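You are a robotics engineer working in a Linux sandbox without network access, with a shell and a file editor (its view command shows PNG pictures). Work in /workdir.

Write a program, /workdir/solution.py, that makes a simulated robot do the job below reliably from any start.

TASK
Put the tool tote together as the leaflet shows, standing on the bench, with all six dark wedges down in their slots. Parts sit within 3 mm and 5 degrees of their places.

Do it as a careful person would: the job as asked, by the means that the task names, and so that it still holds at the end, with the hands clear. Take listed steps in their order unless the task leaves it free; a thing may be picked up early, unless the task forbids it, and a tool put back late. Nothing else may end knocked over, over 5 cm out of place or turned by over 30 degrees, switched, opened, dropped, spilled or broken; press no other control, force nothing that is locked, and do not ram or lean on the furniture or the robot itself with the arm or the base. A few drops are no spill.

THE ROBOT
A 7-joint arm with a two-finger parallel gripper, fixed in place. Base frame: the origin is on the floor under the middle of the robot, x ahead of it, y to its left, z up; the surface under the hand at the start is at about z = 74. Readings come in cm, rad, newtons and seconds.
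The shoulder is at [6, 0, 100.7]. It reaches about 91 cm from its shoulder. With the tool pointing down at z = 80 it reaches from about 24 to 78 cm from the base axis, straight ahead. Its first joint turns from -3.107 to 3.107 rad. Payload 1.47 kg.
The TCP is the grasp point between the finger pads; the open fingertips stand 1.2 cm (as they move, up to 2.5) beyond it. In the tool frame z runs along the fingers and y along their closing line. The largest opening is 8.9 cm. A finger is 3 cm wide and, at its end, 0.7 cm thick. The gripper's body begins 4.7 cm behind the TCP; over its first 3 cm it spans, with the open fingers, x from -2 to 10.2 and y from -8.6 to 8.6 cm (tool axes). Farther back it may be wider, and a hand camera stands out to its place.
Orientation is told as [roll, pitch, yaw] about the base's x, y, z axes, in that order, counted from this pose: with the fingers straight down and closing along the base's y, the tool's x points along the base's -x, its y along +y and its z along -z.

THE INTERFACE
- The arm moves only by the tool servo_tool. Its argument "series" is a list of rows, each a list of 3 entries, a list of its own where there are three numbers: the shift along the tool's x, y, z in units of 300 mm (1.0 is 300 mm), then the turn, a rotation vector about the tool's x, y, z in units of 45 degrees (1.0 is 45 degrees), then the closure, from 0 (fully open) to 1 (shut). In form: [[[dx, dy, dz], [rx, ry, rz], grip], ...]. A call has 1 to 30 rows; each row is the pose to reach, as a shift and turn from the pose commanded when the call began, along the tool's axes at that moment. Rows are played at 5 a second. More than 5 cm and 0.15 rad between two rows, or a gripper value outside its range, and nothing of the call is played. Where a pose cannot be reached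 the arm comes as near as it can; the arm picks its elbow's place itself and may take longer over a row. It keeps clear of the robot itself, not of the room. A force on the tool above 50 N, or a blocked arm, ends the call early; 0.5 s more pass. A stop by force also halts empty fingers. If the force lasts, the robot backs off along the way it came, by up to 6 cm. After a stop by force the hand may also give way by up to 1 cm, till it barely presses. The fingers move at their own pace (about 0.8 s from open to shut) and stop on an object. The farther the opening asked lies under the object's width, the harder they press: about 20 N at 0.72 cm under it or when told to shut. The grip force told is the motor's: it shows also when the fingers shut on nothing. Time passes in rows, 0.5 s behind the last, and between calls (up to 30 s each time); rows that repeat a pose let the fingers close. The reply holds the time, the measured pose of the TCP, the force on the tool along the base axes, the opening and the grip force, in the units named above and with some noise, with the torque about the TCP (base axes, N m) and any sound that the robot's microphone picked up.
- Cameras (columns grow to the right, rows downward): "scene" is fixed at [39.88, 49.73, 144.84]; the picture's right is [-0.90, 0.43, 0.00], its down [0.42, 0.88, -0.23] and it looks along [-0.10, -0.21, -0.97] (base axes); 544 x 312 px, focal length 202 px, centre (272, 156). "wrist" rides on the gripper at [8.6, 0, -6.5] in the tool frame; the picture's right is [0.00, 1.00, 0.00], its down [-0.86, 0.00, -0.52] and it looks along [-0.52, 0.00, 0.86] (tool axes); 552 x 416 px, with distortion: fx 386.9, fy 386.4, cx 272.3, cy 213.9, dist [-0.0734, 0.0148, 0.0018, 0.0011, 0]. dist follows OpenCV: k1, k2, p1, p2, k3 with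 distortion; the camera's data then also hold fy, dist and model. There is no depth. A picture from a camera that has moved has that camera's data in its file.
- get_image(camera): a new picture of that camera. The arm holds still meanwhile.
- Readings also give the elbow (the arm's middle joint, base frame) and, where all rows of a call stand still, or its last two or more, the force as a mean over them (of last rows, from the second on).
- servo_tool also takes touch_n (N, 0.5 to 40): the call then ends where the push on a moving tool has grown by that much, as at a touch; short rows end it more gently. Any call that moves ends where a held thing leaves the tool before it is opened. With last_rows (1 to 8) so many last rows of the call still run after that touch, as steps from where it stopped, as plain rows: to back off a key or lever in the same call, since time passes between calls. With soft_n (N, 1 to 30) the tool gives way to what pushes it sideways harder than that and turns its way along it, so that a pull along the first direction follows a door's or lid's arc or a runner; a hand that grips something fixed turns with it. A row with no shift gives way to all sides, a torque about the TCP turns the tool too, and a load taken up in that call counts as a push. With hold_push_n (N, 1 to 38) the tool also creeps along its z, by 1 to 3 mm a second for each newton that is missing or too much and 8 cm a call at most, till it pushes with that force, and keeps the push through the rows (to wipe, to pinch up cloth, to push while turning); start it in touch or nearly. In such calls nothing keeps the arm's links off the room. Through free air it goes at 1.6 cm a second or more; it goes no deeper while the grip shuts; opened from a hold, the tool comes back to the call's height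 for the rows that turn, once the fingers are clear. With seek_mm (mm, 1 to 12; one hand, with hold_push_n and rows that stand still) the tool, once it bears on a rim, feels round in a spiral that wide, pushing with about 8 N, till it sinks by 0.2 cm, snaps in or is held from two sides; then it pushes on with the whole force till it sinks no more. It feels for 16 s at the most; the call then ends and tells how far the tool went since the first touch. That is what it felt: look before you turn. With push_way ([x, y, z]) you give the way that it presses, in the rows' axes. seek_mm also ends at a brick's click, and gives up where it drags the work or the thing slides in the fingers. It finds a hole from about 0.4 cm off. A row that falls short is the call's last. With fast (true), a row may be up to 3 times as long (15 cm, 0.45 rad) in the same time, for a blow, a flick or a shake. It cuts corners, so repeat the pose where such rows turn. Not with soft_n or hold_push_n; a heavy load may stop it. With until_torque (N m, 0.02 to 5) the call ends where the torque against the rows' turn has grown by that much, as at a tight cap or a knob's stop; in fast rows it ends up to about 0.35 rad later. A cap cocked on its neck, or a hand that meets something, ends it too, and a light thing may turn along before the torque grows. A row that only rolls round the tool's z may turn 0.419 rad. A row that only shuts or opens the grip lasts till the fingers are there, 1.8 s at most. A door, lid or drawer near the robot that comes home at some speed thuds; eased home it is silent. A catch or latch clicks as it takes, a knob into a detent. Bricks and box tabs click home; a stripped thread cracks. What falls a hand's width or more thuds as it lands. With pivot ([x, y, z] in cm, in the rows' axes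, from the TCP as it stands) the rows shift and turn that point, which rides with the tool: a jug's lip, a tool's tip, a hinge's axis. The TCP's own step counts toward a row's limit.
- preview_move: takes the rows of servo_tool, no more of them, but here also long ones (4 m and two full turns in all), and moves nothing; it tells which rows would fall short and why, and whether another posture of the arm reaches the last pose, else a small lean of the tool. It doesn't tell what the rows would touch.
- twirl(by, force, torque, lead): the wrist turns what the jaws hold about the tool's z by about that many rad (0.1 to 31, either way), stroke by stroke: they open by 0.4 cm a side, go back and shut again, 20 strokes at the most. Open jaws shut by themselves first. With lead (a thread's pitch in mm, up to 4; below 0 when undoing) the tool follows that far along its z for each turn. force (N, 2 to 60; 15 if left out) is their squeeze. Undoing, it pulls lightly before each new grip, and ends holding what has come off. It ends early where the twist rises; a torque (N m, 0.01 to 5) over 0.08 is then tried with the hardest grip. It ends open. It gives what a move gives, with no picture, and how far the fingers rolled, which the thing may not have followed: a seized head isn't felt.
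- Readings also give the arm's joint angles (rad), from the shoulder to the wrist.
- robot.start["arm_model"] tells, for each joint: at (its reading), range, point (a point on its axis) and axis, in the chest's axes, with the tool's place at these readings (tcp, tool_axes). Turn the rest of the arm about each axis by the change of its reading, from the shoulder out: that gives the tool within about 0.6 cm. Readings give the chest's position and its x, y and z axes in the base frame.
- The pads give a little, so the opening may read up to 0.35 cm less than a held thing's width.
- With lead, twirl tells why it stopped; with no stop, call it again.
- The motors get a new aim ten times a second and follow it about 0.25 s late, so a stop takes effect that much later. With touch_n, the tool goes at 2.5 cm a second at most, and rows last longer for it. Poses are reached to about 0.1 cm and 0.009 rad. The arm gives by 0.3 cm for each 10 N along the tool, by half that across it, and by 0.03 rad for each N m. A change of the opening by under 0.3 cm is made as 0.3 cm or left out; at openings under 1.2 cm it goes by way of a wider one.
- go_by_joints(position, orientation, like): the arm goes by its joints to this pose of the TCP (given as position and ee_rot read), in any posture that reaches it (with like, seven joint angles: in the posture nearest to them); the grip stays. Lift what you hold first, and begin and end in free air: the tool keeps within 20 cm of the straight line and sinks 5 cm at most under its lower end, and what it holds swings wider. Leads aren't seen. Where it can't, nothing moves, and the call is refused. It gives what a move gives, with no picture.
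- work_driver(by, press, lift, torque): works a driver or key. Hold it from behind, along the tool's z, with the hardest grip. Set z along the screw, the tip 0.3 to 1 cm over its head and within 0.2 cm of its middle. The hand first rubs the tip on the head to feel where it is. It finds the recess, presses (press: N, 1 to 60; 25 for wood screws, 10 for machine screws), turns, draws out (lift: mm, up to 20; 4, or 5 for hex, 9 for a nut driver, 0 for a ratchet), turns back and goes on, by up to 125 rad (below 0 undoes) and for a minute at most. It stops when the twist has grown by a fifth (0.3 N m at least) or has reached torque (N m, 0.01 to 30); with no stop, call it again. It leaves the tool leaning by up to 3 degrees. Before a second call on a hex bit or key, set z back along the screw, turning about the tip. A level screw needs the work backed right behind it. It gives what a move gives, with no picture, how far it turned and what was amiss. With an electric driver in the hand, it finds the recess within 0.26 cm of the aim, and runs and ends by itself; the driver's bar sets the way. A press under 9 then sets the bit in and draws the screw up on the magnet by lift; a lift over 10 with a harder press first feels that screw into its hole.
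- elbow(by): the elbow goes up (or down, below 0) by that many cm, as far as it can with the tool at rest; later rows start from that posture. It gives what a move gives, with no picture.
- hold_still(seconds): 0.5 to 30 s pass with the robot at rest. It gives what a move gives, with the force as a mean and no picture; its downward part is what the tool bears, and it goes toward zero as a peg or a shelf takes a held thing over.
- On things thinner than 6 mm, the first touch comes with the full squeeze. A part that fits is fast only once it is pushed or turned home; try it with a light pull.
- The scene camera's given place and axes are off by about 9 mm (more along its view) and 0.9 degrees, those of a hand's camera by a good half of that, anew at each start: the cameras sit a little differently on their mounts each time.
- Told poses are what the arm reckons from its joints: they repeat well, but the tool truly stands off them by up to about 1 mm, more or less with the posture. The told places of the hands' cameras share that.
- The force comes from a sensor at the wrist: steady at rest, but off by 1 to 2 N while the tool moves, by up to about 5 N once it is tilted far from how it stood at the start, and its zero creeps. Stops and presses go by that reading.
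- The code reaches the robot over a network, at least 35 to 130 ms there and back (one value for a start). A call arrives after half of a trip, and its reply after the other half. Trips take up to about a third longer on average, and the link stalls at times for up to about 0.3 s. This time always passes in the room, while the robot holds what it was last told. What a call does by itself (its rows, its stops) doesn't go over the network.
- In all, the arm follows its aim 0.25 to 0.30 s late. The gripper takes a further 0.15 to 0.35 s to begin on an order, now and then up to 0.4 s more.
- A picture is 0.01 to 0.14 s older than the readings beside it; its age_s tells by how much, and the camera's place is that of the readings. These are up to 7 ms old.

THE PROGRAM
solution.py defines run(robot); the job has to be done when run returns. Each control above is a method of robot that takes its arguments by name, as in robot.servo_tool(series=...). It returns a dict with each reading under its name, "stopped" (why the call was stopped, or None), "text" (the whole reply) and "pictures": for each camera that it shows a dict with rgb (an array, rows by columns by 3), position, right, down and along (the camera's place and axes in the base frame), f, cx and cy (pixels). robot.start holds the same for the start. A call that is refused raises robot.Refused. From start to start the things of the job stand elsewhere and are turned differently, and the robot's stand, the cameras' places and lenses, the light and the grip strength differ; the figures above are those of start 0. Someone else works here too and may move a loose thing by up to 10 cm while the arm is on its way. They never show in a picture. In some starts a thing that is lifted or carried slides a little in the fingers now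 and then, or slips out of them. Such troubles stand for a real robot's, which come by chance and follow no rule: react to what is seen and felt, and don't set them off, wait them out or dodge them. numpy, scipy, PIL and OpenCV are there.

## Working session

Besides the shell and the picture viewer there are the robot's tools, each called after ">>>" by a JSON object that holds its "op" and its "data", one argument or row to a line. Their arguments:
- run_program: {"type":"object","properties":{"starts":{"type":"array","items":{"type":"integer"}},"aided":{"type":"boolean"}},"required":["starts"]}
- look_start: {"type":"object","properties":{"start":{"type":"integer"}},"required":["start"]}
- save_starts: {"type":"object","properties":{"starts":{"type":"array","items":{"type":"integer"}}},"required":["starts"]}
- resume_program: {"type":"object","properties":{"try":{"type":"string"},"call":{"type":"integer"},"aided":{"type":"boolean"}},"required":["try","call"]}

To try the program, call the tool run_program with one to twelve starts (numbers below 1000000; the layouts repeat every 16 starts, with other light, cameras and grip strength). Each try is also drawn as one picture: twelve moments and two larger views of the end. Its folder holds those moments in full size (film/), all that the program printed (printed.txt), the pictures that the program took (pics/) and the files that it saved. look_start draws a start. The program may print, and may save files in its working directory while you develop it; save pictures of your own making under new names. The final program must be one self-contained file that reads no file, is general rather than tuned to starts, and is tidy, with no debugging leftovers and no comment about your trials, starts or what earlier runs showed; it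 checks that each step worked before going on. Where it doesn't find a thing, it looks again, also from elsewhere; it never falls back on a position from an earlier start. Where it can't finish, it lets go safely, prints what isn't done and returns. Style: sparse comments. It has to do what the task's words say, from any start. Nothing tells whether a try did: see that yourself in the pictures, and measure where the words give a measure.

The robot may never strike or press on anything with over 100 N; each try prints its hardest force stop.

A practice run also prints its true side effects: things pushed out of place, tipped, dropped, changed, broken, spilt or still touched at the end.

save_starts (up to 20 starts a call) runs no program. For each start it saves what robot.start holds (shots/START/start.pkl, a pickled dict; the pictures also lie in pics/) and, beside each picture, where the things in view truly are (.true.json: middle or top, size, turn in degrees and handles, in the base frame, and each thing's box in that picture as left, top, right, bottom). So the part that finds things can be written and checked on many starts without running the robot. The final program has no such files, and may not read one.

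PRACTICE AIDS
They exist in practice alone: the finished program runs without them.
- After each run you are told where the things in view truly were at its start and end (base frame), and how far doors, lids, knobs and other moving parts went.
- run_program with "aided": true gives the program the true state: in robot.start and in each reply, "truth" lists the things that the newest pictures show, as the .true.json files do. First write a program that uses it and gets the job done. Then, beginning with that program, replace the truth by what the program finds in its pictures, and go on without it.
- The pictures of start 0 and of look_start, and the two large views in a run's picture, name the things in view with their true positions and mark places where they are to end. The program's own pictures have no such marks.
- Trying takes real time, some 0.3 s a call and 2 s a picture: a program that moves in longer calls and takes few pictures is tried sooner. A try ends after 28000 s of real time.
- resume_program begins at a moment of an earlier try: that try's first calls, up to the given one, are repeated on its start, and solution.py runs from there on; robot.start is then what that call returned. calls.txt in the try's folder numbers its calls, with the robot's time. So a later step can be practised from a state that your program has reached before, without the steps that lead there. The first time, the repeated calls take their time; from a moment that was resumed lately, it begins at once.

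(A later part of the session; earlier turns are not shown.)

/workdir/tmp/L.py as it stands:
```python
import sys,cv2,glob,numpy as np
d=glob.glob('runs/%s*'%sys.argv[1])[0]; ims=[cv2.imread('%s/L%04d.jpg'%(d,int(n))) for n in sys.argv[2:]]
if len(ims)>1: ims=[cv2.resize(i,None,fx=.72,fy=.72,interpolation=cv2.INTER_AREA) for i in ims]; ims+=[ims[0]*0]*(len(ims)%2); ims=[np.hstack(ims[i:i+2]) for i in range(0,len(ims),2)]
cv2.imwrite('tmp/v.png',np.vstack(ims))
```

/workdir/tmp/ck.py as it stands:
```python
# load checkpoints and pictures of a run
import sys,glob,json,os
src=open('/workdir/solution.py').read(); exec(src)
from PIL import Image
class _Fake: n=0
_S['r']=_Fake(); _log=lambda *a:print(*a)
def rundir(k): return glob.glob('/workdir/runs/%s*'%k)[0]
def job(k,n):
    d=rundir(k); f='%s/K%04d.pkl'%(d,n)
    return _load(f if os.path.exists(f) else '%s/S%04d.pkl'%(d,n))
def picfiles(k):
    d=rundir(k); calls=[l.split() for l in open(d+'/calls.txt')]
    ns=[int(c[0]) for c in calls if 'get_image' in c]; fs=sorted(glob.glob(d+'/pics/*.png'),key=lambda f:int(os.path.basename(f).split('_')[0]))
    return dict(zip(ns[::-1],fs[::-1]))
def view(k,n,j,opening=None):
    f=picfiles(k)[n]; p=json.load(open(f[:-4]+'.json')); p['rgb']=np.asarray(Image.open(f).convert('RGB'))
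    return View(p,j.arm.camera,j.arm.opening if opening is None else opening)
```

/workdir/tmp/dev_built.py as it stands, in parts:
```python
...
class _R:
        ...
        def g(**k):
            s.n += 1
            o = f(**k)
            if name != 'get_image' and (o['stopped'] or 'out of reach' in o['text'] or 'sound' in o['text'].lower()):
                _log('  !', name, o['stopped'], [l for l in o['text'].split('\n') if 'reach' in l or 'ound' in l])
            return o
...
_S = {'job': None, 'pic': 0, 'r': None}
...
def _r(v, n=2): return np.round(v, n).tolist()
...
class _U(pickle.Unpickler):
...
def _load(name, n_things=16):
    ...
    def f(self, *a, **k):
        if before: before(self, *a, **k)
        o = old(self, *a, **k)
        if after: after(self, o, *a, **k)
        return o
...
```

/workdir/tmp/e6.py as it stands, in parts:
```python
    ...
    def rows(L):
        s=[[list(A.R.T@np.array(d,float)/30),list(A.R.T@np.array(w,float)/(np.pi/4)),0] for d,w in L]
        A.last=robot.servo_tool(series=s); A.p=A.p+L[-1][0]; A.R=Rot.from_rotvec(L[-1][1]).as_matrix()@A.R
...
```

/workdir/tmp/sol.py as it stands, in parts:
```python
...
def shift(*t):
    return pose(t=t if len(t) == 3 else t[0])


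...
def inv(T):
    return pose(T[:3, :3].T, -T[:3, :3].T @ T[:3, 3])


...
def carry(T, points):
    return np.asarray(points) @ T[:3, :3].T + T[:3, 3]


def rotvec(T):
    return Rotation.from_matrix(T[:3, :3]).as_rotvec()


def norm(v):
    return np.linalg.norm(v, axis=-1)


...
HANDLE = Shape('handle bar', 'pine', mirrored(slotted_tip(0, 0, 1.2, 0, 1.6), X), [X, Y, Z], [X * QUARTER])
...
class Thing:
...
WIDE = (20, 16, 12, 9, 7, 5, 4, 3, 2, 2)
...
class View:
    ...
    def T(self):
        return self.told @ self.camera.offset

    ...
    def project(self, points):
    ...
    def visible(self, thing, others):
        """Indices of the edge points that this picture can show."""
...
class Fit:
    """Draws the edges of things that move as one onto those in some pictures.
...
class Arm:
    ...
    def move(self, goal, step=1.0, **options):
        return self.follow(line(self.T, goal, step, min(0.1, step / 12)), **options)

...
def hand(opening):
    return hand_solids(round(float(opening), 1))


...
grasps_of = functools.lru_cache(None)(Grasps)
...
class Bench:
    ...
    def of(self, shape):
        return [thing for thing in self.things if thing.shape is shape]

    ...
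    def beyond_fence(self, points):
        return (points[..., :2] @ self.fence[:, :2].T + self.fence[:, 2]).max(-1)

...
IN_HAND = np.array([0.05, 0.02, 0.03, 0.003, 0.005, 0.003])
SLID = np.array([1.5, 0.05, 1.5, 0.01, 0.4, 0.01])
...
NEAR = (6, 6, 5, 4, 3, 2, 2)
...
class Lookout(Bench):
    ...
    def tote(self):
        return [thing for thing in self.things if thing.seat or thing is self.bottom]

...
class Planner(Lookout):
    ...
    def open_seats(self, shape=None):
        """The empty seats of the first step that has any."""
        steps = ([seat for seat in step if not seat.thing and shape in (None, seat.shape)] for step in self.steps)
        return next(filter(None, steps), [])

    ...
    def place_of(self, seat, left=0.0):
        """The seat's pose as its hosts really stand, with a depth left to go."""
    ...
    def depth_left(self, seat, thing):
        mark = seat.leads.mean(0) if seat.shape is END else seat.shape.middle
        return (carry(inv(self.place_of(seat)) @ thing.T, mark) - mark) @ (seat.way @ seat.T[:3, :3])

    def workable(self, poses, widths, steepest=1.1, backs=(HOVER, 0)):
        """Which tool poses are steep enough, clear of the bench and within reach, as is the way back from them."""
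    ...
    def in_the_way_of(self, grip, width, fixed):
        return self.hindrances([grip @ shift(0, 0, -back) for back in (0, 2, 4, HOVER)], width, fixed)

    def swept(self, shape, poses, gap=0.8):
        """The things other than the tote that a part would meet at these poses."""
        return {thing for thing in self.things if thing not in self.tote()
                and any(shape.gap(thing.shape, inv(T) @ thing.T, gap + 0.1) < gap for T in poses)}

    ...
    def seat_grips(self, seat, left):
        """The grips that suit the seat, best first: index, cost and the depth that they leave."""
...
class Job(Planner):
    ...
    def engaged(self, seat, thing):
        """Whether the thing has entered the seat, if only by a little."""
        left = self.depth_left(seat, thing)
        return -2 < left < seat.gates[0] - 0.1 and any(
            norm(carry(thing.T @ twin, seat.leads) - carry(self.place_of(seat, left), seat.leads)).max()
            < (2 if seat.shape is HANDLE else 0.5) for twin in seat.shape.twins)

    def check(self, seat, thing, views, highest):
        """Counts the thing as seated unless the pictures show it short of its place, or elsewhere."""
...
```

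View /workdir/tmp/v.png

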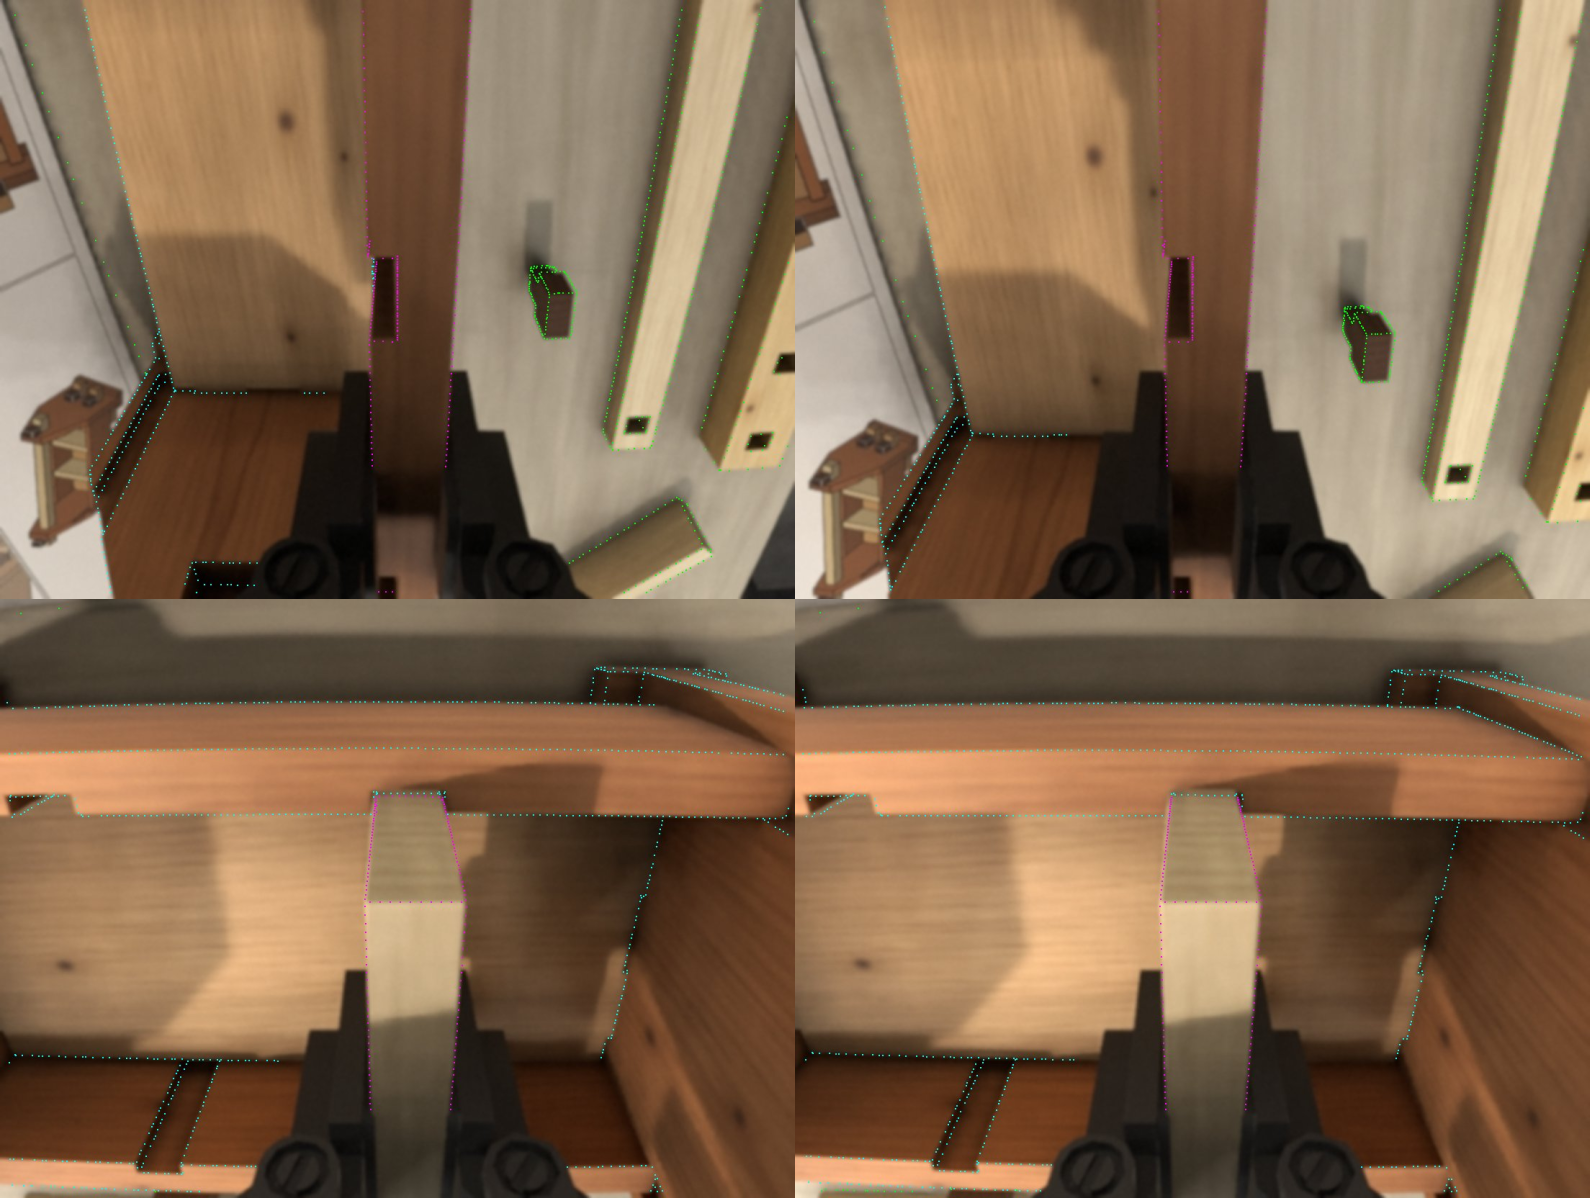

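```bash
cd /workdir && sed -n '381,513p' runs/023_start39/log.txt | cut -c1-235 | sed 's/the force on the tool changed.*//; s/look held //; s/servo_tool stopped//' | grep -v "^ *[0-9]* align" | awk 'NR<=75 || NR>=100' | cut -c1-200
```

```text
 831 == next handle bar done 10 clock 1508.0 cpu 228
 831 take handle bar [35.6, 58.3, 87.3] G [7.5, 0.0, 1.75] tilt 0.07 w 2.4 goal 5.8
 835 look  tote 0.45/41 [49.39, 42.72, 73.89] [0.0, 0.0] 
 838 0.78/114 d[-0.15, 0.02, -0.12] r[0.002, -0.026, 0.008] tote 0.00/0 [49.39, 42.72, 73.89] [0.0, 0.0] 
 838   opening 2.39
 838 feed 5.77
 839   force [-0.75, -0.07, 0.78] [0.07, -0.16, -0.04]
 841   force [-0.57, 0.09, 0.14] [0.08, -0.15, -0.05]
 842 0.54/114 d[-0.08, 0.01, -0.08] r[0.002, -0.035, 0.007] left 17.87 miss [[0.0, 0.1, -0.9]] rot [0.003, -0.023, 0.003] tote 0.00/0 [49.39, 42.72, 73.89] [-0.0, -0.0] 
 844   force [-0.7, 0.11, -0.01] [0.04, -0.23, -0.03]
 845 0.50/114 d[-0.07, 0.0, -0.07] r[0.002, -0.035, 0.007] left 14.97 miss [[0.1, -0.3, -2.2]] rot [-0.003, -0.03, 0.003] tote 0.23/5 [49.39, 42.72, 73.89] [0.0, 0.0] 
 847   force [-0.81, -0.26, -1.23] [0.05, -0.28, -0.02]
 848 0.73/114 d[-0.04, 0.02, -0.27] r[-0.002, -0.093, 0.003] left 12.12 miss [[0.1, -1.4, 11.4]] rot [-0.002, 0.028, 0.011] tote 0.90/51 [49.48, 42.66, 73.89] [-0.0, 0.0] 
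 849   !  in row 2: 
 850   force [-0.84, -0.29, 0.28] [0.1, -0.18, -0.02]
 851   force [-0.83, -0.37, 0.28] [0.09, -0.19, -0.02]
 852 0.70/112 d[-0.08, 0.02, -0.27] r[-0.002, -0.092, 0.002] left 12.17 miss [[0.0, -1.6, 9.5]] rot [-0.002, 0.021, 0.012] tote 0.90/50 [49.48, 42.66, 73.89] [0.0, -0.0] 
 853   !  in row 2: 
 854   force [-1.05, 0.07, -2.32] [0.11, -0.45, -0.05]
 855   force [-1.08, 0.21, -2.61] [0.07, -0.45, -0.05]
 856 0.66/112 d[-0.05, 0.02, -0.24] r[-0.002, -0.098, 0.002] left 12.25 miss [[0.0, -1.0, 7.4]] rot [-0.001, 0.011, 0.008] tote 0.86/49 [49.48, 42.66, 73.89] [0.0, 0.0] 
 857   !  in row 3: 
 858   force [-1.45, -0.54, 2.87] [0.08, 0.13, -0.01]
 859   force [-1.42, -0.35, 3.29] [0.11, 0.1, 0.0]
 860 0.62/114 d[-0.03, 0.02, -0.21] r[-0.002, -0.101, 0.002] left 12.12 miss [[0.0, 0.5, 2.5]] rot [-0.005, -0.016, 0.001] tote 0.86/48 [49.48, 42.66, 73.89] [-0.0, -0.0] 
 861   !  in row 5: 
 862   force [-0.8, -0.2, 3.04] [0.08, 0.15, -0.02]
 863   force [-0.79, -0.16, 3.52] [0.12, 0.11, -0.01]
 864 0.71/114 d[0.04, 0.02, -0.21] r[-0.002, -0.158, 0.001] left 11.74 miss [[0.0, -0.5, 7.0]] rot [-0.0, 0.023, 0.005] tote 0.87/51 [49.5, 42.65, 73.89] [-0.0, -0.0] 
 865   !  in row 6: 
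 866   force [-0.74, -0.03, 2.14] [0.05, 0.02, -0.02]
 867   force [-0.48, -0.31, 2.85] [0.11, 0.01, -0.01]
 868 0.74/136 d[0.12, 0.01, -0.22] r[-0.002, -0.206, 0.001] left 11.11 miss [[0.0, 0.5, 5.4]] rot [0.002, 0.015, -0.002] tote 0.85/64 [49.48, 42.63, 73.89] [-0.0, -0.0] 
 869   !  in row 5: 
 870   force [-1.15, 0.41, 2.34] [0.1, 0.05, -0.05]
 871   force [-0.76, 0.11, 3.05] [0.12, 0.04, -0.04]
 872 0.70/136 d[0.15, 0.01, -0.17] r[-0.002, -0.215, 0.001] left 10.52 miss [[0.0, -0.7, -2.5]] rot [0.0, -0.018, 0.003] tote 0.87/70 [49.48, 42.65, 73.89] [-0.0, -0.0] 
 873   !  in row 4: 
 874   force [-0.79, -0.45, 1.02] [0.04, -0.13, -0.01]
 875   force [-0.89, -0.33, 0.87] [0.04, -0.13, -0.01]
 876 0.68/136 d[0.14, 0.01, -0.16] r[-0.002, -0.217, 0.001] left 10.39 miss [[0.1, 0.8, -4.0]] rot [0.003, -0.027, -0.002] tote 0.88/78 [49.45, 42.62, 73.89] [-0.0, 0.0] 
 877   !  in row 4: 
 878   force [-1.18, 0.05, 1.19] [0.08, -0.09, -0.03]
 879   force [-1.22, -0.01, 1.17] [0.08, -0.14, -0.02]
 880 0.68/136 d[0.14, 0.01, -0.16] r[-0.002, -0.217, 0.001] left 10.28 miss [[0.1, 0.4, -5.8]] rot [0.002, -0.038, -0.002] tote 0.88/76 [49.43, 42.61, 73.89] [-0.0, -0.0] 
 881   !  in row 4: 
 882   force [-0.93, -0.3, 0.93] [0.04, -0.13, -0.01]
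 883   force [-1.0, -0.27, 0.91] [0.05, -0.1, -0.01]
 884 0.66/136 d[0.14, 0.01, -0.16] r[-0.002, -0.216, 0.001] left 10.09 miss [[0.0, 0.9, -4.0]] rot [0.002, -0.026, -0.003] tote 0.88/89 [49.45, 42.63, 73.89] [-0.0, -0.0] 
 886   force [-0.87, 0.05, 0.65] [0.06, -0.21, -0.03]
 887 0.68/136 d[0.15, 0.01, -0.17] r[-0.002, -0.216, 0.002] left 7.12 miss [[0.1, -0.4, -6.0]] rot [-0.004, -0.033, 0.003] tote 0.78/173 [49.47, 42.65, 73.9] [-0.0, 0.0] 
 889   force [1.44, 0.6, 1.2] [0.05, -0.14, -0.06]
 891 0.66/136 d[0.15, 0.01, -0.17] r[-0.002, -0.215, 0.002] left 6.29 miss [[0.1, 0.4, -6.6]] rot [-0.004, -0.034, -0.002] tote 0.71/205 [49.53, 42.7, 73.9] [-0.0, 0.0] 
 893   force [0.89, 1.4, 0.86] [0.07, -0.2, -0.08]
 895 0.67/136 d[0.15, 0.01, -0.17] r[-0.002, -0.215, 0.002] left 6.30 miss [[0.1, -0.5, -6.4]] rot [-0.002, -0.033, 0.002] tote 0.72/205 [49.58, 42.72, 73.9] [-0.0, 0.0] 
 897   force [1.3, -0.28, 1.35] [0.08, -0.11, -0.04]
 899 0.66/136 d[0.15, 0.01, -0.17] r[-0.002, -0.216, 0.002] left 6.28 miss [[0.1, -0.2, -6.4]] rot [-0.002, -0.032, 0.002] tote 0.75/208 [49.58, 42.71, 73.91] [-0.0, -0.0] 
 899 TROUBLE the handle bar is stuck
 902 look  tote 0.73/226 [49.56, 42.67, 73.91] [-0.0, -0.0] 
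 902 check False False [6.32, -0.05, -0.19] [-0.0, -0.033, 0.007]
 902 == next handle bar done 10 clock 1608.4 cpu 241
 902 take handle bar [45.4, 47.4, 87.9] G [-7.5, 0.0, 1.75] tilt 0.03 w 2.4 goal 0.0
 906 look  tote 0.67/342 [49.45, 42.67, 73.92] [-0.0, 0.0] 
 909 0.44/127 d[-0.03, 0.02, 0.02] r[0.001, -0.005, -0.0] tote 0.69/373 [49.47, 42.67, 73.87] [0.0, 0.0] 
 909   opening 2.36
 909 feed 4.7
 910   force [-0.91, -0.22, 1.03] [0.03, -0.18, -0.03]
 912   force [-0.73, -0.38, 0.98] [0.02, -0.2, -0.04]
 913 0.75/99 d[-0.02, 0.02, -0.03] r[0.003, -0.035, -0.001] left 4.64 miss [[0.3, -0.8, -8.3]] rot [-0.006, -0.064, 0.006] tote 0.60/393 [49.43, 42.71, 73.87] [-0.0, -0.0] 
 915 0.65/97 d[0.03, 0.02, 0.01] r[0.003, -0.042, -0.001] left 4.21 miss [[0.0, -0.1, -1.5]] rot [-0.002, -0.01, 0.0] tote 0.65/541 [49.44, 42.72, 73.87] [0.0, 0.0] 
 917 0.62/103 d[0.02, 0.02, 0.02] r[0.003, -0.043, -0.001] left 4.32 miss [[0.0, -0.7, -0.8]] rot [0.003, -0.003, 0.001] tote 0.72/515 [49.46, 42.68, 73.91] [-0.0, 0.001] 
 919 0.61/103 d[0.02, 0.02, 0.02] r[0.003, -0.043, -0.0] left 4.29 miss [[0.0, -0.1, -0.1]] rot [-0.001, 0.002, -0.003] tote 0.72/555 [49.43, 42.69, 73.9] [-0.0, 0.0] 
 920   force [-0.53, 0.15, 1.17] [0.05, -0.26, 0.01]
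 927   creep True steps 7 of 7 F [-0.5, -0.5, -0.7, -0.6, -0.6, -0.5, -0.7, -0.7] [-0.6, -0.4, -0.6, -0.4, -0.6, -0.6, -0.6, -0.8]
 928 0.67/86 d[0.05, 0.02, 0.01] r[0.003, -0.042, -0.0] left 3.57 miss [[0.0, -0.0, 0.4]] rot [-0.001, 0.005, -0.003] tote 0.70/561 [49.43, 42.72, 73.91] [-0.0, 0.0] 
 952   force [-0.24, 0.04, 3.4] [0.02, -0.15, -0.03]
 953 0.69/92 d[0.03, 0.02, 0.01] r[0.003, -0.042, -0.0] left 3.78 miss [[0.0, 0.6, -0.2]] rot [-0.001, -0.003, -0.004] tote 0.32/646 [49.71, 42.32, 73.89] [-0.045, -0.045] 
 954   !  in row 4: 
 955   force [-0.31, -0.04, 2.66] [0.03, -0.2, -0.01]
 956   force [-0.07, -0.45, 3.24] [0.04, -0.21, -0.02]
 957 0.70/91 d[0.03, 0.02, 0.01] r[0.003, -0.042, -0.0] left 3.75 miss [[0.0, 0.7, -0.3]] rot [-0.001, -0.003, -0.004] tote 0.35/637 [49.71, 42.32, 73.89] [-0.045, -0.045] 
 958   !  in row 4: 
 959   force [-0.0, 0.31, 3.66] [-0.01, -0.35, -0.02]
 960   force [-0.11, 0.42, 3.69] [0.02, -0.37, -0.02]
 961 0.65/90 d[0.03, 0.03, 0.01] r[0.003, -0.041, 0.001] left 3.69 miss [[0.0, -0.1, 0.4]] rot [0.002, 0.002, 0.001] tote 0.33/642 [49.71, 42.32, 73.89] [-0.045, -0.045] 
 962   !  in row 4: 
 963   force [0.23, 0.26, 3.44] [-0.03, -0.16, -0.02]
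 964   force [0.16, 0.23, 3.4] [0.03, -0.23, -0.01]
 965 0.63/90 d[0.03, 0.03, 0.01] r[0.003, -0.041, 0.0] left 3.74 miss [[0.0, -0.2, -0.4]] rot [-0.0, 0.002, 0.002] tote 0.45/660 [49.77, 42.23, 73.96] [-0.045, -0.045] 
 965 TROUBLE the handle bar is stuck
 968 look  tote 0.65/541 [49.84, 42.24, 73.88] [-0.0, 0.001] 
 968 check True False [0.03, 0.01, -0.0] [0.0, -0.0, -0.002]
 968 == next wedge done 11 clock 1729.4 cpu 287
 968 take wedge [49.8, 15.6, 76.0] G [1.2, 0.0, 4.35] tilt 0.0 w 2.4 goal 0.7
 971 look  tote 0.00/0 [49.84, 42.24, 73.89] [0.0, 0.0] 
 974 0.83/42 d[0.07, -0.01, -0.01] r[0.001, 0.001, 0.0] tote 0.00/0 [49.84, 42.24, 73.89] [0.0, 0.0] 
 974   opening 2.39
 978 0.68/39 d[-0.36, 0.03, 0.25] r[0.004, 0.026, -0.003] left 3.86 miss [[-12.9, 0.6, 0.0]] rot [-0.001, 0.028, 0.006] tote 0.62/267 [49.82, 42.28, 73.88] [0.0, 0.0] 
 980 0.69/39 d[-0.37, 0.03, 0.25] r[0.004, 0.026, -0.003] left 2.39 miss [[0.2, 0.5, 0.0]] rot [0.005, 0.004, -0.004] tote 0.60/279 [49.82, 42.25, 73.88] [0.0, 0.001] 
 987   creep True steps 6 of 6 F [0.8, 0.8, 0.9, 0.9, 1.0, 0.8, 0.9] [0.8, 0.6, 0.7, 1.1, 0.7, 0.8, 0.9]
 988 0.71/39 d[-0.37, 0.03, 0.25] r[0.004, 0.025, -0.003] left 1.76 miss [[0.2, 0.4, 0.0]] rot [0.004, 0.004, -0.005] tote 0.59/287 [49.82, 42.21, 73.88] [0.0, 0.001] 
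 988 advance 1.0
 990 0.73/34 d[-0.36, 0.03, 0.25] r[0.004, 0.025, -0.003] left 1.00 miss [[0.3, 0.7, 0.0]] rot [0.005, 0.003, -0.005] tote 0.59/271 [49.86, 42.21, 73.88] [0.0, 0.0] 
1004   creep True steps 13 of 13 F [0.9, 0.9, 0.9, 0.9, 1.0, 1.0, 0.9, 0.9, 1.0, 0.9, 0.8, 0.8, 1.0, 1.0] [0.8, 0.8, 0.7, 1.1, 1.2, 0.9, 1.0, 0.7, 1.3, 0.8, 0.9, 0.9, 1.1, 1.1]
1005 0.86/24 d[-0.35, 0.03, 0.24] r[0.004, 0.022, -0.003] left -0.29 miss [[0.9, -0.1, 0.0]] rot [0.005, 0.0, -0.005] tote 0.68/273 [49.82, 42.19, 73.89] [-0.0, -0.0] 
1008 look  tote 0.67/434 [49.85, 42.19, 73.87] [0.0, 0.0] ['wedge']
1008 check False True [-0.1, -0.08, 0.02] [-0.0, -0.0, 0.0]
```

```bash
cd /workdir && sed -n '456,479p' runs/023_start39/log.txt | cut -c1-235 | sed 's/the force on the tool changed.*//; s/look held //; s/servo_tool stopped//' | cut -c1-200; python3 tmp/L.py 023_start39 899 928 965 968
```

```text
 928 0.67/86 d[0.05, 0.02, 0.01] r[0.003, -0.042, -0.0] left 3.57 miss [[0.0, -0.0, 0.4]] rot [-0.001, 0.005, -0.003] tote 0.70/561 [49.43, 42.72, 73.91] [-0.0, 0.0] 
 928 feed 0.0
 929   force [-0.76, 0.11, 0.95] [0.01, -0.21, 0.0]
 930   !  in row 5: 
 931   force [0.3, 0.24, 2.12] [-0.03, -0.08, 0.0]
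 932   force [0.62, -0.18, 2.97] [-0.0, -0.05, -0.01]
 933 0.68/88 d[0.05, 0.02, 0.01] r[0.003, -0.041, -0.001] left 3.58 miss [[0.0, -1.3, 0.6]] rot [0.001, 0.007, 0.004] tote 0.47/627 [49.49, 42.67, 73.95] [-0.022, -0.022] 
 934   !  in row 4: 
 935   force [-0.52, 0.11, 0.68] [0.07, -0.13, -0.02]
 936   force [-0.34, 0.12, 0.5] [0.01, -0.08, -0.01]
 937 0.62/89 d[0.03, 0.02, 0.01] r[0.003, -0.041, -0.0] left 3.72 miss [[0.0, 0.6, -0.6]] rot [0.001, -0.003, -0.005] tote 0.50/574 [49.53, 42.59, 73.93] [-0.022, -0.022] 
 938   !  in row 6: 
 939   force [0.01, -0.01, 0.93] [0.03, -0.07, -0.02]
 940   force [0.15, 0.02, 0.94] [0.08, -0.08, -0.02]
 941 0.67/88 d[0.04, 0.02, 0.0] r[0.003, -0.04, -0.0] left 3.51 miss [[0.0, -1.5, 1.5]] rot [0.0, 0.004, 0.006] tote 0.32/648 [49.53, 42.59, 73.89] [-0.045, -0.045] 
 942   !  in row 3: 
 943   force [-0.3, -0.13, 3.04] [0.01, -0.14, -0.02]
 944   force [-0.22, -0.22, 3.28] [0.06, -0.13, -0.02]
 945 0.70/88 d[0.03, 0.02, 0.0] r[0.003, -0.041, -0.0] left 3.57 miss [[0.0, -0.3, 0.3]] rot [-0.004, -0.002, 0.001] tote 0.28/650 [49.53, 42.59, 73.89] [-0.045, -0.045] 
 946   !  in row 4: 
 947   force [-0.21, 0.04, 3.56] [0.04, -0.2, 0.0]
 948   force [-0.13, 0.01, 3.56] [0.03, -0.24, 0.0]
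 949 0.71/92 d[0.03, 0.02, 0.0] r[0.003, -0.041, -0.0] left 3.83 miss [[0.0, -0.0, -1.1]] rot [0.007, -0.004, -0.003] tote 0.51/554 [49.71, 42.32, 73.99] [-0.045, -0.045] 
 950   !  in row 4: 
```

View /workdir/tmp/v.png

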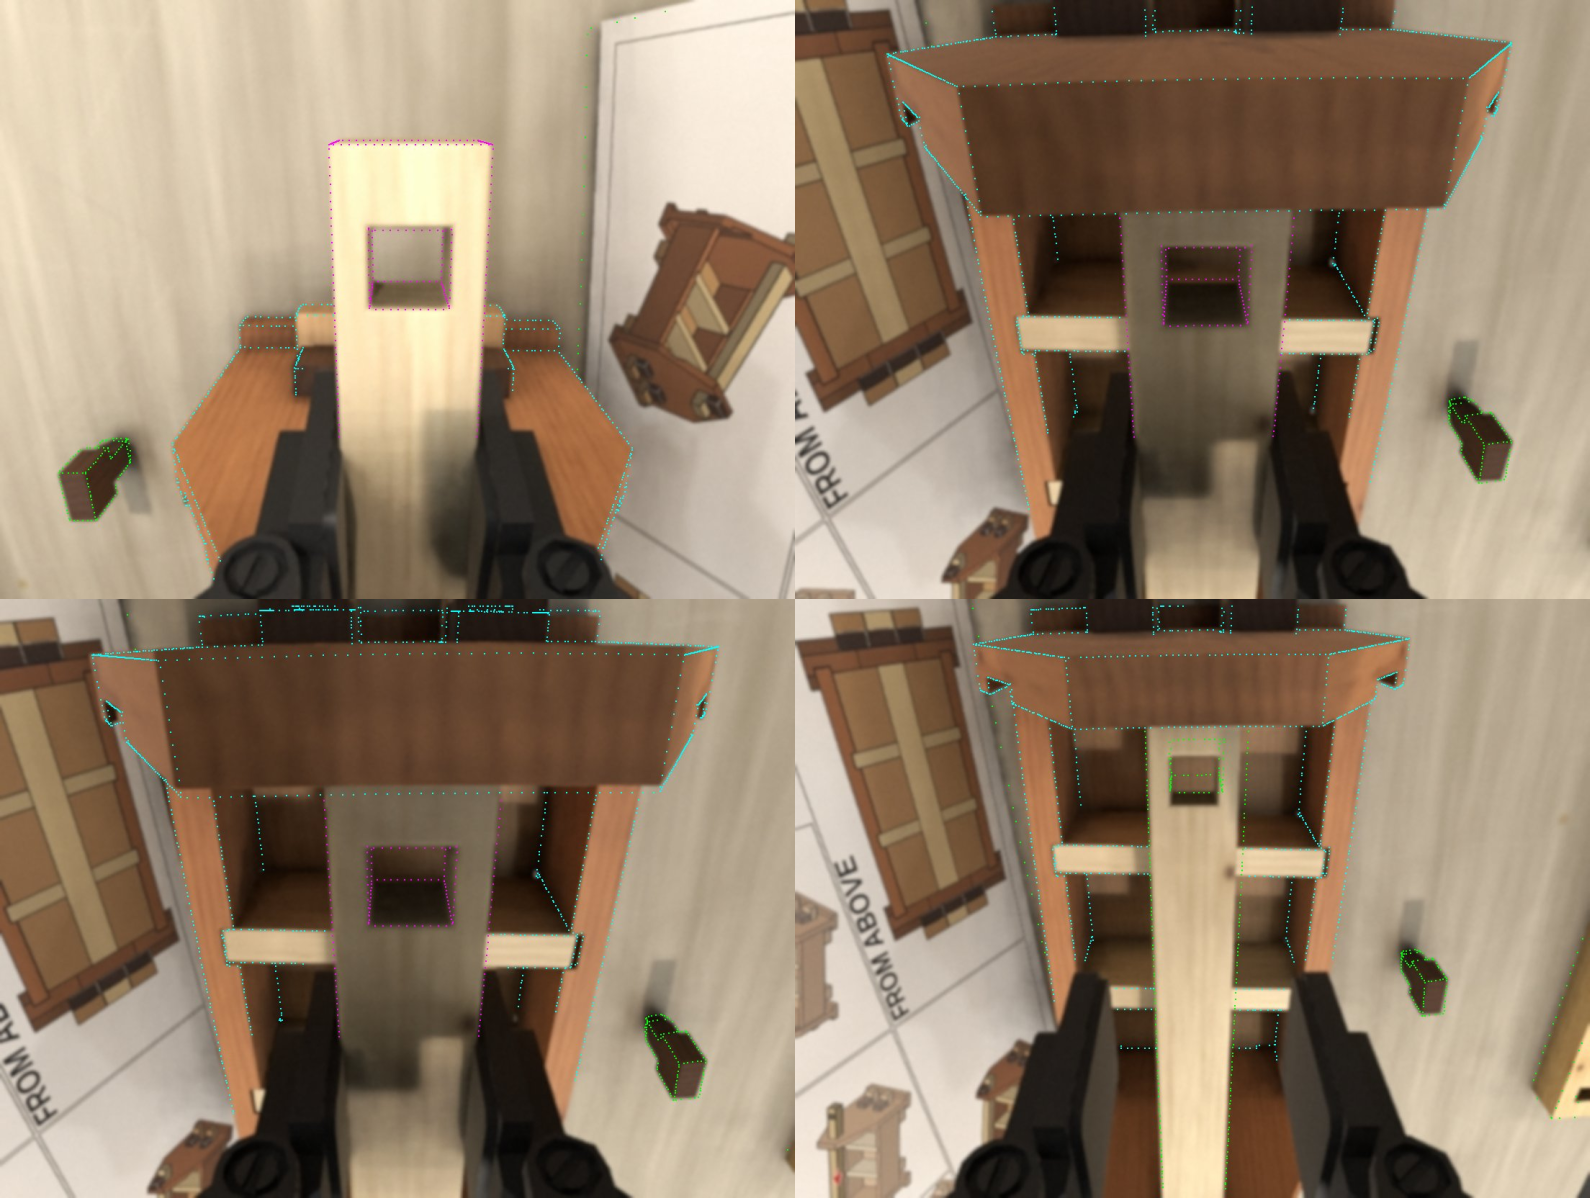

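```bash
cd /workdir
for r in 34 33 45; do echo "-- $r"; awk '/== next/{if(n)printf "%s:%d/%d ",n,a,l; n=$4;a=0;l=0} / align /{a++} /look/{l++} END{print n":"a"/"l}' runs/023_start$r/log.txt; done; grep -n "slipped" -B8 runs/022_start12/log.txt | cut -c1-170; awk '/== next handle/{f=1} f' runs/023_start34/log.txt | grep -v "align\|force" | cut -c1-190 | sed 's/look held //' | awk '/next wedge/{exit} 1' | tail -24
cat > tmp/a2.py <<'E'
exec(open('tmp/ck.py').read())
j=_load('runs/023_start33/S0739.pkl'); _S['job']=j
seat=j.open_seats()[0]; bar=j.of(HANDLE)[0]; print(j.engaged(seat,bar), j.depth_left(seat,bar), seat.way)
left=j.depth_left(seat,bar); rows=j.seat_grips(seat,left); g=grasps_of(HANDLE)
print(len(rows),[(g.G[i][:3,3].round(1).tolist(),round(u,1)) for i,c,u in rows[:10]])
print(j.swept(HANDLE,[j.place_of(seat,d) for d in np.linspace(0,left+.6,12)]))
for tw in HANDLE.twins:
  if norm(rotvec(inv(j.place_of(seat))@bar.T@tw))<1:
    for i,c,u in rows[:30]:
        P=bar.T@tw@g.G[i]; print(g.G[i][:3,3].round(1),g.G[i][0,0],j.workable(P[None],g.width[i]),j.in_the_way_of(P,g.width[i],[bar,*j.tote()]),round(float(j.beyond_fence(carry(P,hand(3.8)[1].hull)).max()),1))
E
python3 tmp/a2.py
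```

```text
-- 34
end:0/3 end:0/4 end:0/4 end:1/12 end:0/4 end:1/13 wedge:1/9 wedge:1/9 wedge:1/9 wedge:1/9 side:1/14 side:0/4 side:1/14 divider:1/14 divider:0/4 divider:1/13 handle:1/8 handle:0/9 handle:1/15 wedge:1/8 wedge:1/8
-- 33
end:0/4 end:0/4 end:0/4 end:0/4 end:1/12 end:1/12 wedge:1/9 wedge:1/8 wedge:1/8 wedge:1/9 side:1/12 side:1/16 divider:0/4 divider:1/13 divider:1/12 handle:0/2 handle:0/1 handle:0/4 handle:2/19 handle:0/0 handle:0/0 handle:0/0 handle:0/0
-- 45
end:0/4 end:0/4 end:0/4 end:1/10 end:1/13 wedge:1/8 wedge:1/9 wedge:1/9 wedge:0/0 wedge:0/0 wedge:0/0 wedge:0/0 wedge:0/0 wedge:0/0
2- 498 find handle bar [31.2, 29.3, 74.6]
3- 505   found [26.3, 32.6, 74.6] up [0.0, -0.0, 1.0]
4- 505 take handle bar [26.3, 32.6, 74.6] G [7.5, 0.0, 2.6] tilt 0.0 w 2.4 goal 20.8
5- 509 look  tote 0.54/32 [45.26, 36.8, 73.85] [0.0, 0.0] 
6- 512 look held 0.72/129 d[-0.09, 0.02, 0.11] r[-0.0, -0.006, 0.0] tote 0.00/0 [45.26, 36.8, 73.85] [0.0, 0.0] 
7- 512   opening 2.41
8- 513   ! servo_tool stopped in row 19: the held thing left the tool; the commanded pose is now the measured one []
9- 514   force [-0.64, -0.39, 0.43] [0.06, -0.12, -0.01]
10: 514 TROUBLE the handle bar slipped out
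 648 look  tote 0.82/278 [46.32, 47.88, 73.9] [-0.022, -0.022] 
 648 check False False [8.69, 0.0, -0.09] [-0.003, -0.052, -0.011]
 648 == next handle bar done 10 clock 1164.2 cpu 142
 648 take handle bar [39.7, 53.4, 88.0] G [-7.5, 0.0, 2.25] tilt 0.05 w 2.4 goal 0.0
 652 look  tote 0.79/377 [46.34, 47.86, 73.86] [-0.001, 0.0] 
 655 0.70/141 d[0.11, 0.0, 0.08] r[-0.0, 0.002, 0.003] tote 0.77/396 [46.37, 47.87, 73.85] [-0.0, -0.0] 
 655   opening 2.39
 655 feed 4.7
 659 0.72/142 d[0.06, 0.0, 0.08] r[0.0, 0.002, 0.001] left 5.57 miss [[0.1, -0.1, -6.9]] rot [-0.004, -0.036, 0.002] tote 0.82/414 [46.31, 47.87, 73.86] [0.0, 0.0] 
 662 0.70/139 d[0.05, 0.0, 0.07] r[0.0, 0.002, 0.001] left 4.74 miss [[0.1, -0.1, -7.2]] rot [-0.004, -0.035, 0.003] tote 0.73/470 [46.3, 47.91, 73.87] [-0.0, -0.0] 
 664 0.77/128 d[0.06, 0.0, 0.07] r[0.0, 0.003, 0.0] left 4.38 miss [[0.0, 0.3, -0.2]] rot [-0.007, -0.001, -0.001] tote 0.73/455 [46.32, 47.87, 73.86] [-0.0, -0.0] 
 666 0.77/116 d[0.08, 0.0, 0.07] r[0.0, 0.003, -0.0] left 4.24 miss [[0.0, -0.2, -0.9]] rot [0.004, -0.003, 0.001] tote 0.75/454 [46.32, 47.87, 73.89] [0.0, -0.0] 
 668 0.76/120 d[0.06, 0.01, 0.07] r[0.0, 0.003, -0.0] left 4.29 miss [[0.0, 0.7, 0.2]] rot [0.001, 0.002, -0.002] tote 0.77/447 [46.31, 47.86, 73.89] [-0.0, -0.0] 
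 670 0.77/118 d[0.06, 0.01, 0.07] r[0.0, 0.004, -0.0] left 4.30 miss [[0.0, -0.2, -0.5]] rot [-0.001, -0.001, 0.003] tote 0.77/438 [46.33, 47.86, 73.88] [0.0, -0.0] 
 672 0.78/116 d[0.08, 0.01, 0.07] r[0.0, 0.003, -0.0] left 4.25 miss [[0.0, -0.2, -0.5]] rot [0.0, -0.002, -0.0] tote 0.79/436 [46.33, 47.86, 73.89] [-0.0, -0.0] 
 679   creep True steps 6 of 6 F [1.5, 1.5, 1.9, 1.5, 1.7, 1.8, 2.2] [1.5, 1.6, 1.9, 1.6, 1.7, 1.8, 2.2]
 680 0.78/104 d[0.11, 0.01, 0.07] r[-0.0, 0.003, -0.001] left 3.65 miss [[0.0, 0.0, -0.2]] rot [-0.0, -0.001, -0.002] tote 0.65/502 [46.35, 47.83, 73.93] [0.0, -0.0] 
 680 feed 0.0
 685 0.80/107 d[0.11, 0.01, 0.07] r[-0.0, 0.006, -0.0] left 3.76 miss [[0.0, 0.6, -0.3]] rot [0.0, 0.0, -0.004] tote 0.64/502 [46.52, 47.66, 73.99] [-0.045, -0.046] 
 689 0.77/108 d[0.09, 0.01, 0.07] r[-0.0, 0.006, -0.0] left 3.79 miss [[0.0, 0.7, -0.4]] rot [-0.0, -0.002, -0.003] tote 0.59/519 [46.56, 47.64, 73.99] [-0.045, -0.045] 
 693 0.85/82 d[0.09, 0.01, 0.06] r[-0.0, 0.007, -0.001] left 2.96 miss [[0.0, 0.1, -0.2]] rot [0.002, -0.005, -0.001] tote 0.79/462 [46.51, 47.65, 73.92] [-0.0, -0.0] 
 696 0.80/102 d[0.09, 0.01, 0.08] r[0.0, 0.001, -0.001] left -0.02 miss [[0.0, 0.1, -0.2]] rot [0.001, -0.001, -0.002] tote 0.78/398 [46.47, 47.64, 73.95] [0.0, 0.0] 
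 699 look  tote 0.79/462 [46.5, 47.62, 73.89] [0.0, 0.0] 
 699 check True False [0.08, -0.0, 0.0] [-0.0, -0.0, -0.001]
True 20.75259679311717 [-1. -0. -0.]
140 [([-9.0, 0.0, 2.2], np.float64(4.6)), ([-9.0, 0.0, 1.8], np.float64(4.6)), ([-9.0, 0.0, 2.6], np.float64(4.6)), ([10.5, 0.0, 1.8], np.float64(4.6)), ([10.5, 0.0, 2.2], np.float64(4.6)), ([-10.5, 0.0, 2.2], np.float64(4.6)), ([-10.5, 0.0, 1.8], np.float64(4.6)), ([-10.5, 0.0, 2.6], np.float64(4.6)), ([10.5, 0.0, 2.6], np.float64(4.6)), ([12.0, 0.0, 1.8], np.float64(4.6))]
{<__main__.Thing object at 0x7f33fd9e2f10>}
[-9.   0.   2.2] -1.0 [ True] None 23.5
[-9.   0.   1.8] -1.0 [ True] None 23.5
[-9.   0.   2.6] -1.0 [ True] None 23.6
[10.5  0.   1.8] -1.0 [ True] None 4.3
[10.5  0.   2.2] -1.0 [ True] None 4.4
[-10.5   0.    2.2] -1.0 [ True] None 25.0
[-10.5   0.    1.8] -1.0 [ True] None 25.0
[-10.5   0.    2.6] -1.0 [ True] None 25.0
[10.5  0.   2.6] -1.0 [ True] None 4.4
[12.   0.   1.8] -1.0 [ True] None 2.8
[12.   0.   2.2] -1.0 [ True] None 2.9
[-12.    0.    2.2] -1.0 [ True] None 26.5
[-12.    0.    1.8] -1.0 [ True] None 26.4
[-9.   0.   2.9] -1.0 [ True] None 23.6
[-12.    0.    2.6] -1.0 [ True] None 26.5
[12.   0.   2.6] -1.0 [ True] None 2.9
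[-9.  0.  3.] -1.0 [ True] None 23.6
[-10.5   0.    2.9] -1.0 [ True] None 25.0
[10.5  0.   2.9] -1.0 [ True] None 4.4
[-7.5  0.   1.8] -1.0 [ True] None 22.0
[-7.5  0.   2.2] -1.0 [ True] None 22.1
[-10.5   0.    3. ] -1.0 [ True] None 25.1
[10.5  0.   3. ] -1.0 [ True] None 4.4
[-12.    0.    2.9] -1.0 [ True] None 26.5
[12.   0.   2.9] -1.0 [ True] None 2.9
[-7.5  0.   2.6] -1.0 [ True] None 22.1
[-12.   0.   3.] -1.0 [ True] None 26.5
[12.  0.  3.] -1.0 [ True] None 2.9
[-7.5  0.   2.9] -1.0 [ True] None 22.1
[-7.5  0.   3. ] -1.0 [ True] None 22.1
```

```bash
cd /workdir && cat > tmp/a3.py <<'E'
# tight vs slid fits of held things over the logged looks
exec(open('tmp/ck.py').read())
import sys
for run in sys.argv[1:]:
    d=rundir(run); ks=sorted(int(os.path.basename(f)[1:5]) for f in glob.glob(d+'/K*.pkl')); prev=None; out=[]; last=None
    for n in ks:
        j=job(run,n)
        if j.held and prev is not None and prev.held and j.things.index(j.held)==prev.things.index(prev.held) and not (520<n<700 and '39' in run and n%5) and n<1000:
            v=view(run,n,j); t=j.held; pads=v.tool@shift(0,0,1.5); t.T=v.tool@prev.first_hold
            a=Fit([t],[v],j.things,IN_HAND,pads,NEAR); b=Fit([t],[v],j.things,SLID/5,pads,NEAR); c=Fit([t],[v],j.things,SLID,pads,WIDE)
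            e=max(b,c,key=lambda f:f.total); dd=inv(pads)@e.move@pads
            out.append((e.total/max(a.total,1),n,t.shape.name[:3],round(a.score,2),round(b.score,2),round(c.score,2),_r(dd[[0,2],3]),_r(rotvec(dd)[1],3)))
        prev=j
    out.sort(reverse=True); print(run,len(out),'ratio pct',np.percentile([o[0] for o in out],[50,75,90]).round(3))
    for o in out[:(26 if '39' in run else 7)]: print('  %.2f'%o[0],*o[1:])
E
(python3 tmp/a3.py 023_start39 > tmp/o1.txt &  python3 tmp/a3.py 023_start34 023_start33 > tmp/o2.txt; wait); cat tmp/o1.txt tmp/o2.txt
```

```text
023_start39 144 ratio pct [1.082 1.191 1.585]
  51.23 408 sid 0.01 0.02 0.39 [1.42, -0.71] 0.09
  45.03 412 sid 0.01 0.09 0.37 [1.5, -0.73] 0.077
  10.61 416 sid 0.03 0.12 0.17 [0.98, -0.51] 0.068
  6.89 404 sid 0.08 0.14 0.51 [-0.2, 0.14] 0.089
  4.34 400 sid 0.05 0.06 0.37 [2.63, -1.48] 0.275
  4.34 278 wed 0.26 0.2 0.61 [-0.49, 0.2] 0.006
  2.37 398 sid 0.23 0.41 0.71 [0.05, 0.16] 0.164
  2.33 300 wed 0.2 0.61 0.21 [0.02, 0.05] -0.02
  2.11 864 han 0.35 0.7 0.71 [-0.03, 0.09] -0.06
  2.07 98 wed 0.82 0.8 0.88 [-0.43, 0.31] 0.017
  2.02 292 wed 0.14 0.22 0.13 [1.59, -0.96] -0.496
  1.89 776 div 0.61 0.9 0.9 [-0.07, 0.15] -0.034
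  1.79 258 wed 0.22 0.2 0.41 [-0.86, -0.97] 1.438
  1.78 79 div 0.58 0.87 0.86 [0.02, 0.36] -0.023
  1.59 379 sid 0.44 0.83 0.82 [-0.09, 0.06] -0.081
  1.58 766 div 0.71 0.89 0.9 [0.01, 0.28] -0.005
  1.57 774 div 0.71 0.9 0.91 [0.01, 0.27] -0.007
  1.55 357 wed 0.07 0.15 0.32 [0.11, -0.16] 0.063
  1.39 868 han 0.51 0.8 0.71 [-0.06, -0.24] -0.106
  1.37 359 wed 0.15 0.11 0.2 [-0.05, -0.01] -0.016
  1.36 429 sid 0.56 0.84 0.85 [-0.11, -0.33] -0.064
  1.36 327 wed 0.28 0.36 0.56 [0.11, -0.16] 0.019
  1.33 978 wed 0.38 0.67 0.68 [-0.42, 0.26] 0.026
  1.31 290 wed 0.37 0.39 0.08 [-0.02, 0.06] -0.016
  1.31 848 han 0.54 0.69 0.73 [-0.03, -0.08] -0.051
  1.31 280 wed 0.35 0.32 0.2 [0.04, -0.11] 0.034
023_start34 124 ratio pct [1.028 1.071 1.287]
  2.08 252 wed 0.42 0.59 0.58 [0.27, -0.39] 0.039
  1.61 324 wed 0.41 0.38 0.6 [-0.08, 0.26] -0.166
  1.58 645 han 0.75 0.88 0.89 [-0.19, -0.25] -0.007
  1.58 642 han 0.75 0.89 0.89 [-0.19, -0.26] -0.01
  1.49 355 wed 0.56 0.58 0.54 [0.21, -0.2] -0.001
  1.48 322 wed 0.51 0.63 0.37 [0.24, -0.31] 0.029
  1.46 362 wed 0.49 0.49 0.49 [0.05, -0.07] 0.004
023_start33 103 ratio pct [1.029 1.058 1.14 ]
  9.72 485 div 0.08 0.02 0.78 [-0.7, 1.64] 0.006
  2.44 113 wed 0.39 0.43 0.83 [-0.21, 0.37] 0.019
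  2.19 89 wed 0.5 0.55 0.84 [-0.21, 0.43] 0.01
  1.59 344 wed 0.76 0.73 0.27 [1.39, -2.37] 0.998
  1.50 281 wed 0.38 0.52 0.48 [0.4, -0.37] 0.036
  1.41 349 wed 0.69 0.66 0.65 [-0.01, -0.06] -0.009
  1.34 383 wed 0.39 0.42 0.46 [0.02, -0.09] -0.004
```

```bash
cd /workdir && cat > tmp/a4.py <<'E'
exec(open('tmp/ck.py').read())
import sys
tiles=[]
for run,n in [(a.split(':')[0],int(a.split(':')[1])) for a in sys.argv[1:]]:
    d=rundir(run); ks=sorted(int(os.path.basename(f)[1:5]) for f in glob.glob(d+'/K*.pkl')); prev=job(run,ks[ks.index(n)-1]); j=job(run,n)
    v=view(run,n,j); t=j.held; pads=v.tool@shift(0,0,1.5); t.T=v.tool@prev.first_hold
    a=Fit([t],[v],j.things,IN_HAND,pads,NEAR); b=Fit([t],[v],j.things,SLID/5,pads,NEAR); c=Fit([t],[v],j.things,SLID,pads,WIDE); e=max(b,c,key=lambda f:f.total)
    ctr=v.project(t.middle)[0].astype(int); x0,y0=ctr[0]-66,max(0,min(ctr[1]-70,416-140))
    raw=(255*(v.image/255)**0.55).astype(np.uint8)[y0:y0+140,x0:x0+132,::-1]; raw=cv2.resize(raw,None,fx=3,fy=3,interpolation=cv2.INTER_CUBIC); im=raw.copy()
    for f,col in ((a,(0,255,0)),(e,(255,0,255))):
        th=Thing(t.shape,f.T)
        for p in ((v.project(carry(f.T,t.shape.edges[v.visible(th,[o for o in j.things if o is not t])]))[0]-[x0,y0])*3+1).round().astype(int): cv2.circle(im,tuple(map(int,p)),1,col,-1)
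    cv2.putText(im,'%s %d %.2f %.2f'%(run[-2:],n,a.score,e.score),(5,18),0,.6,(0,255,255),2); tiles.append(np.vstack([raw,im]))
cv2.imwrite('tmp/v.png',np.hstack(tiles))
E
python3 tmp/a4.py 023_start34:252 023_start34:324 023_start39:278 023_start33:281; grep -A9 " 24[0-9] take wedge\| 23[0-9] take wedge" runs/023_start34/log.txt | cut -c1-170 | head -12; grep " 48[0-9] " runs/023_start33/log.txt | cut -c1-150
```

```text
 482 look held 0.72/114 d[0.01, -0.02, -0.0] r[-0.002, 0.016, 0.0] tote 0.00/0 [55.47, 32.6, 73.88]  
 482   opening 1.2
 482 set_down
 485 look held 0.79/120 d[-0.68, -0.0, 1.73] r[-0.002, 0.012, -0.003] tote 0.30/3 [55.47, 32.6, 73.88]  
```

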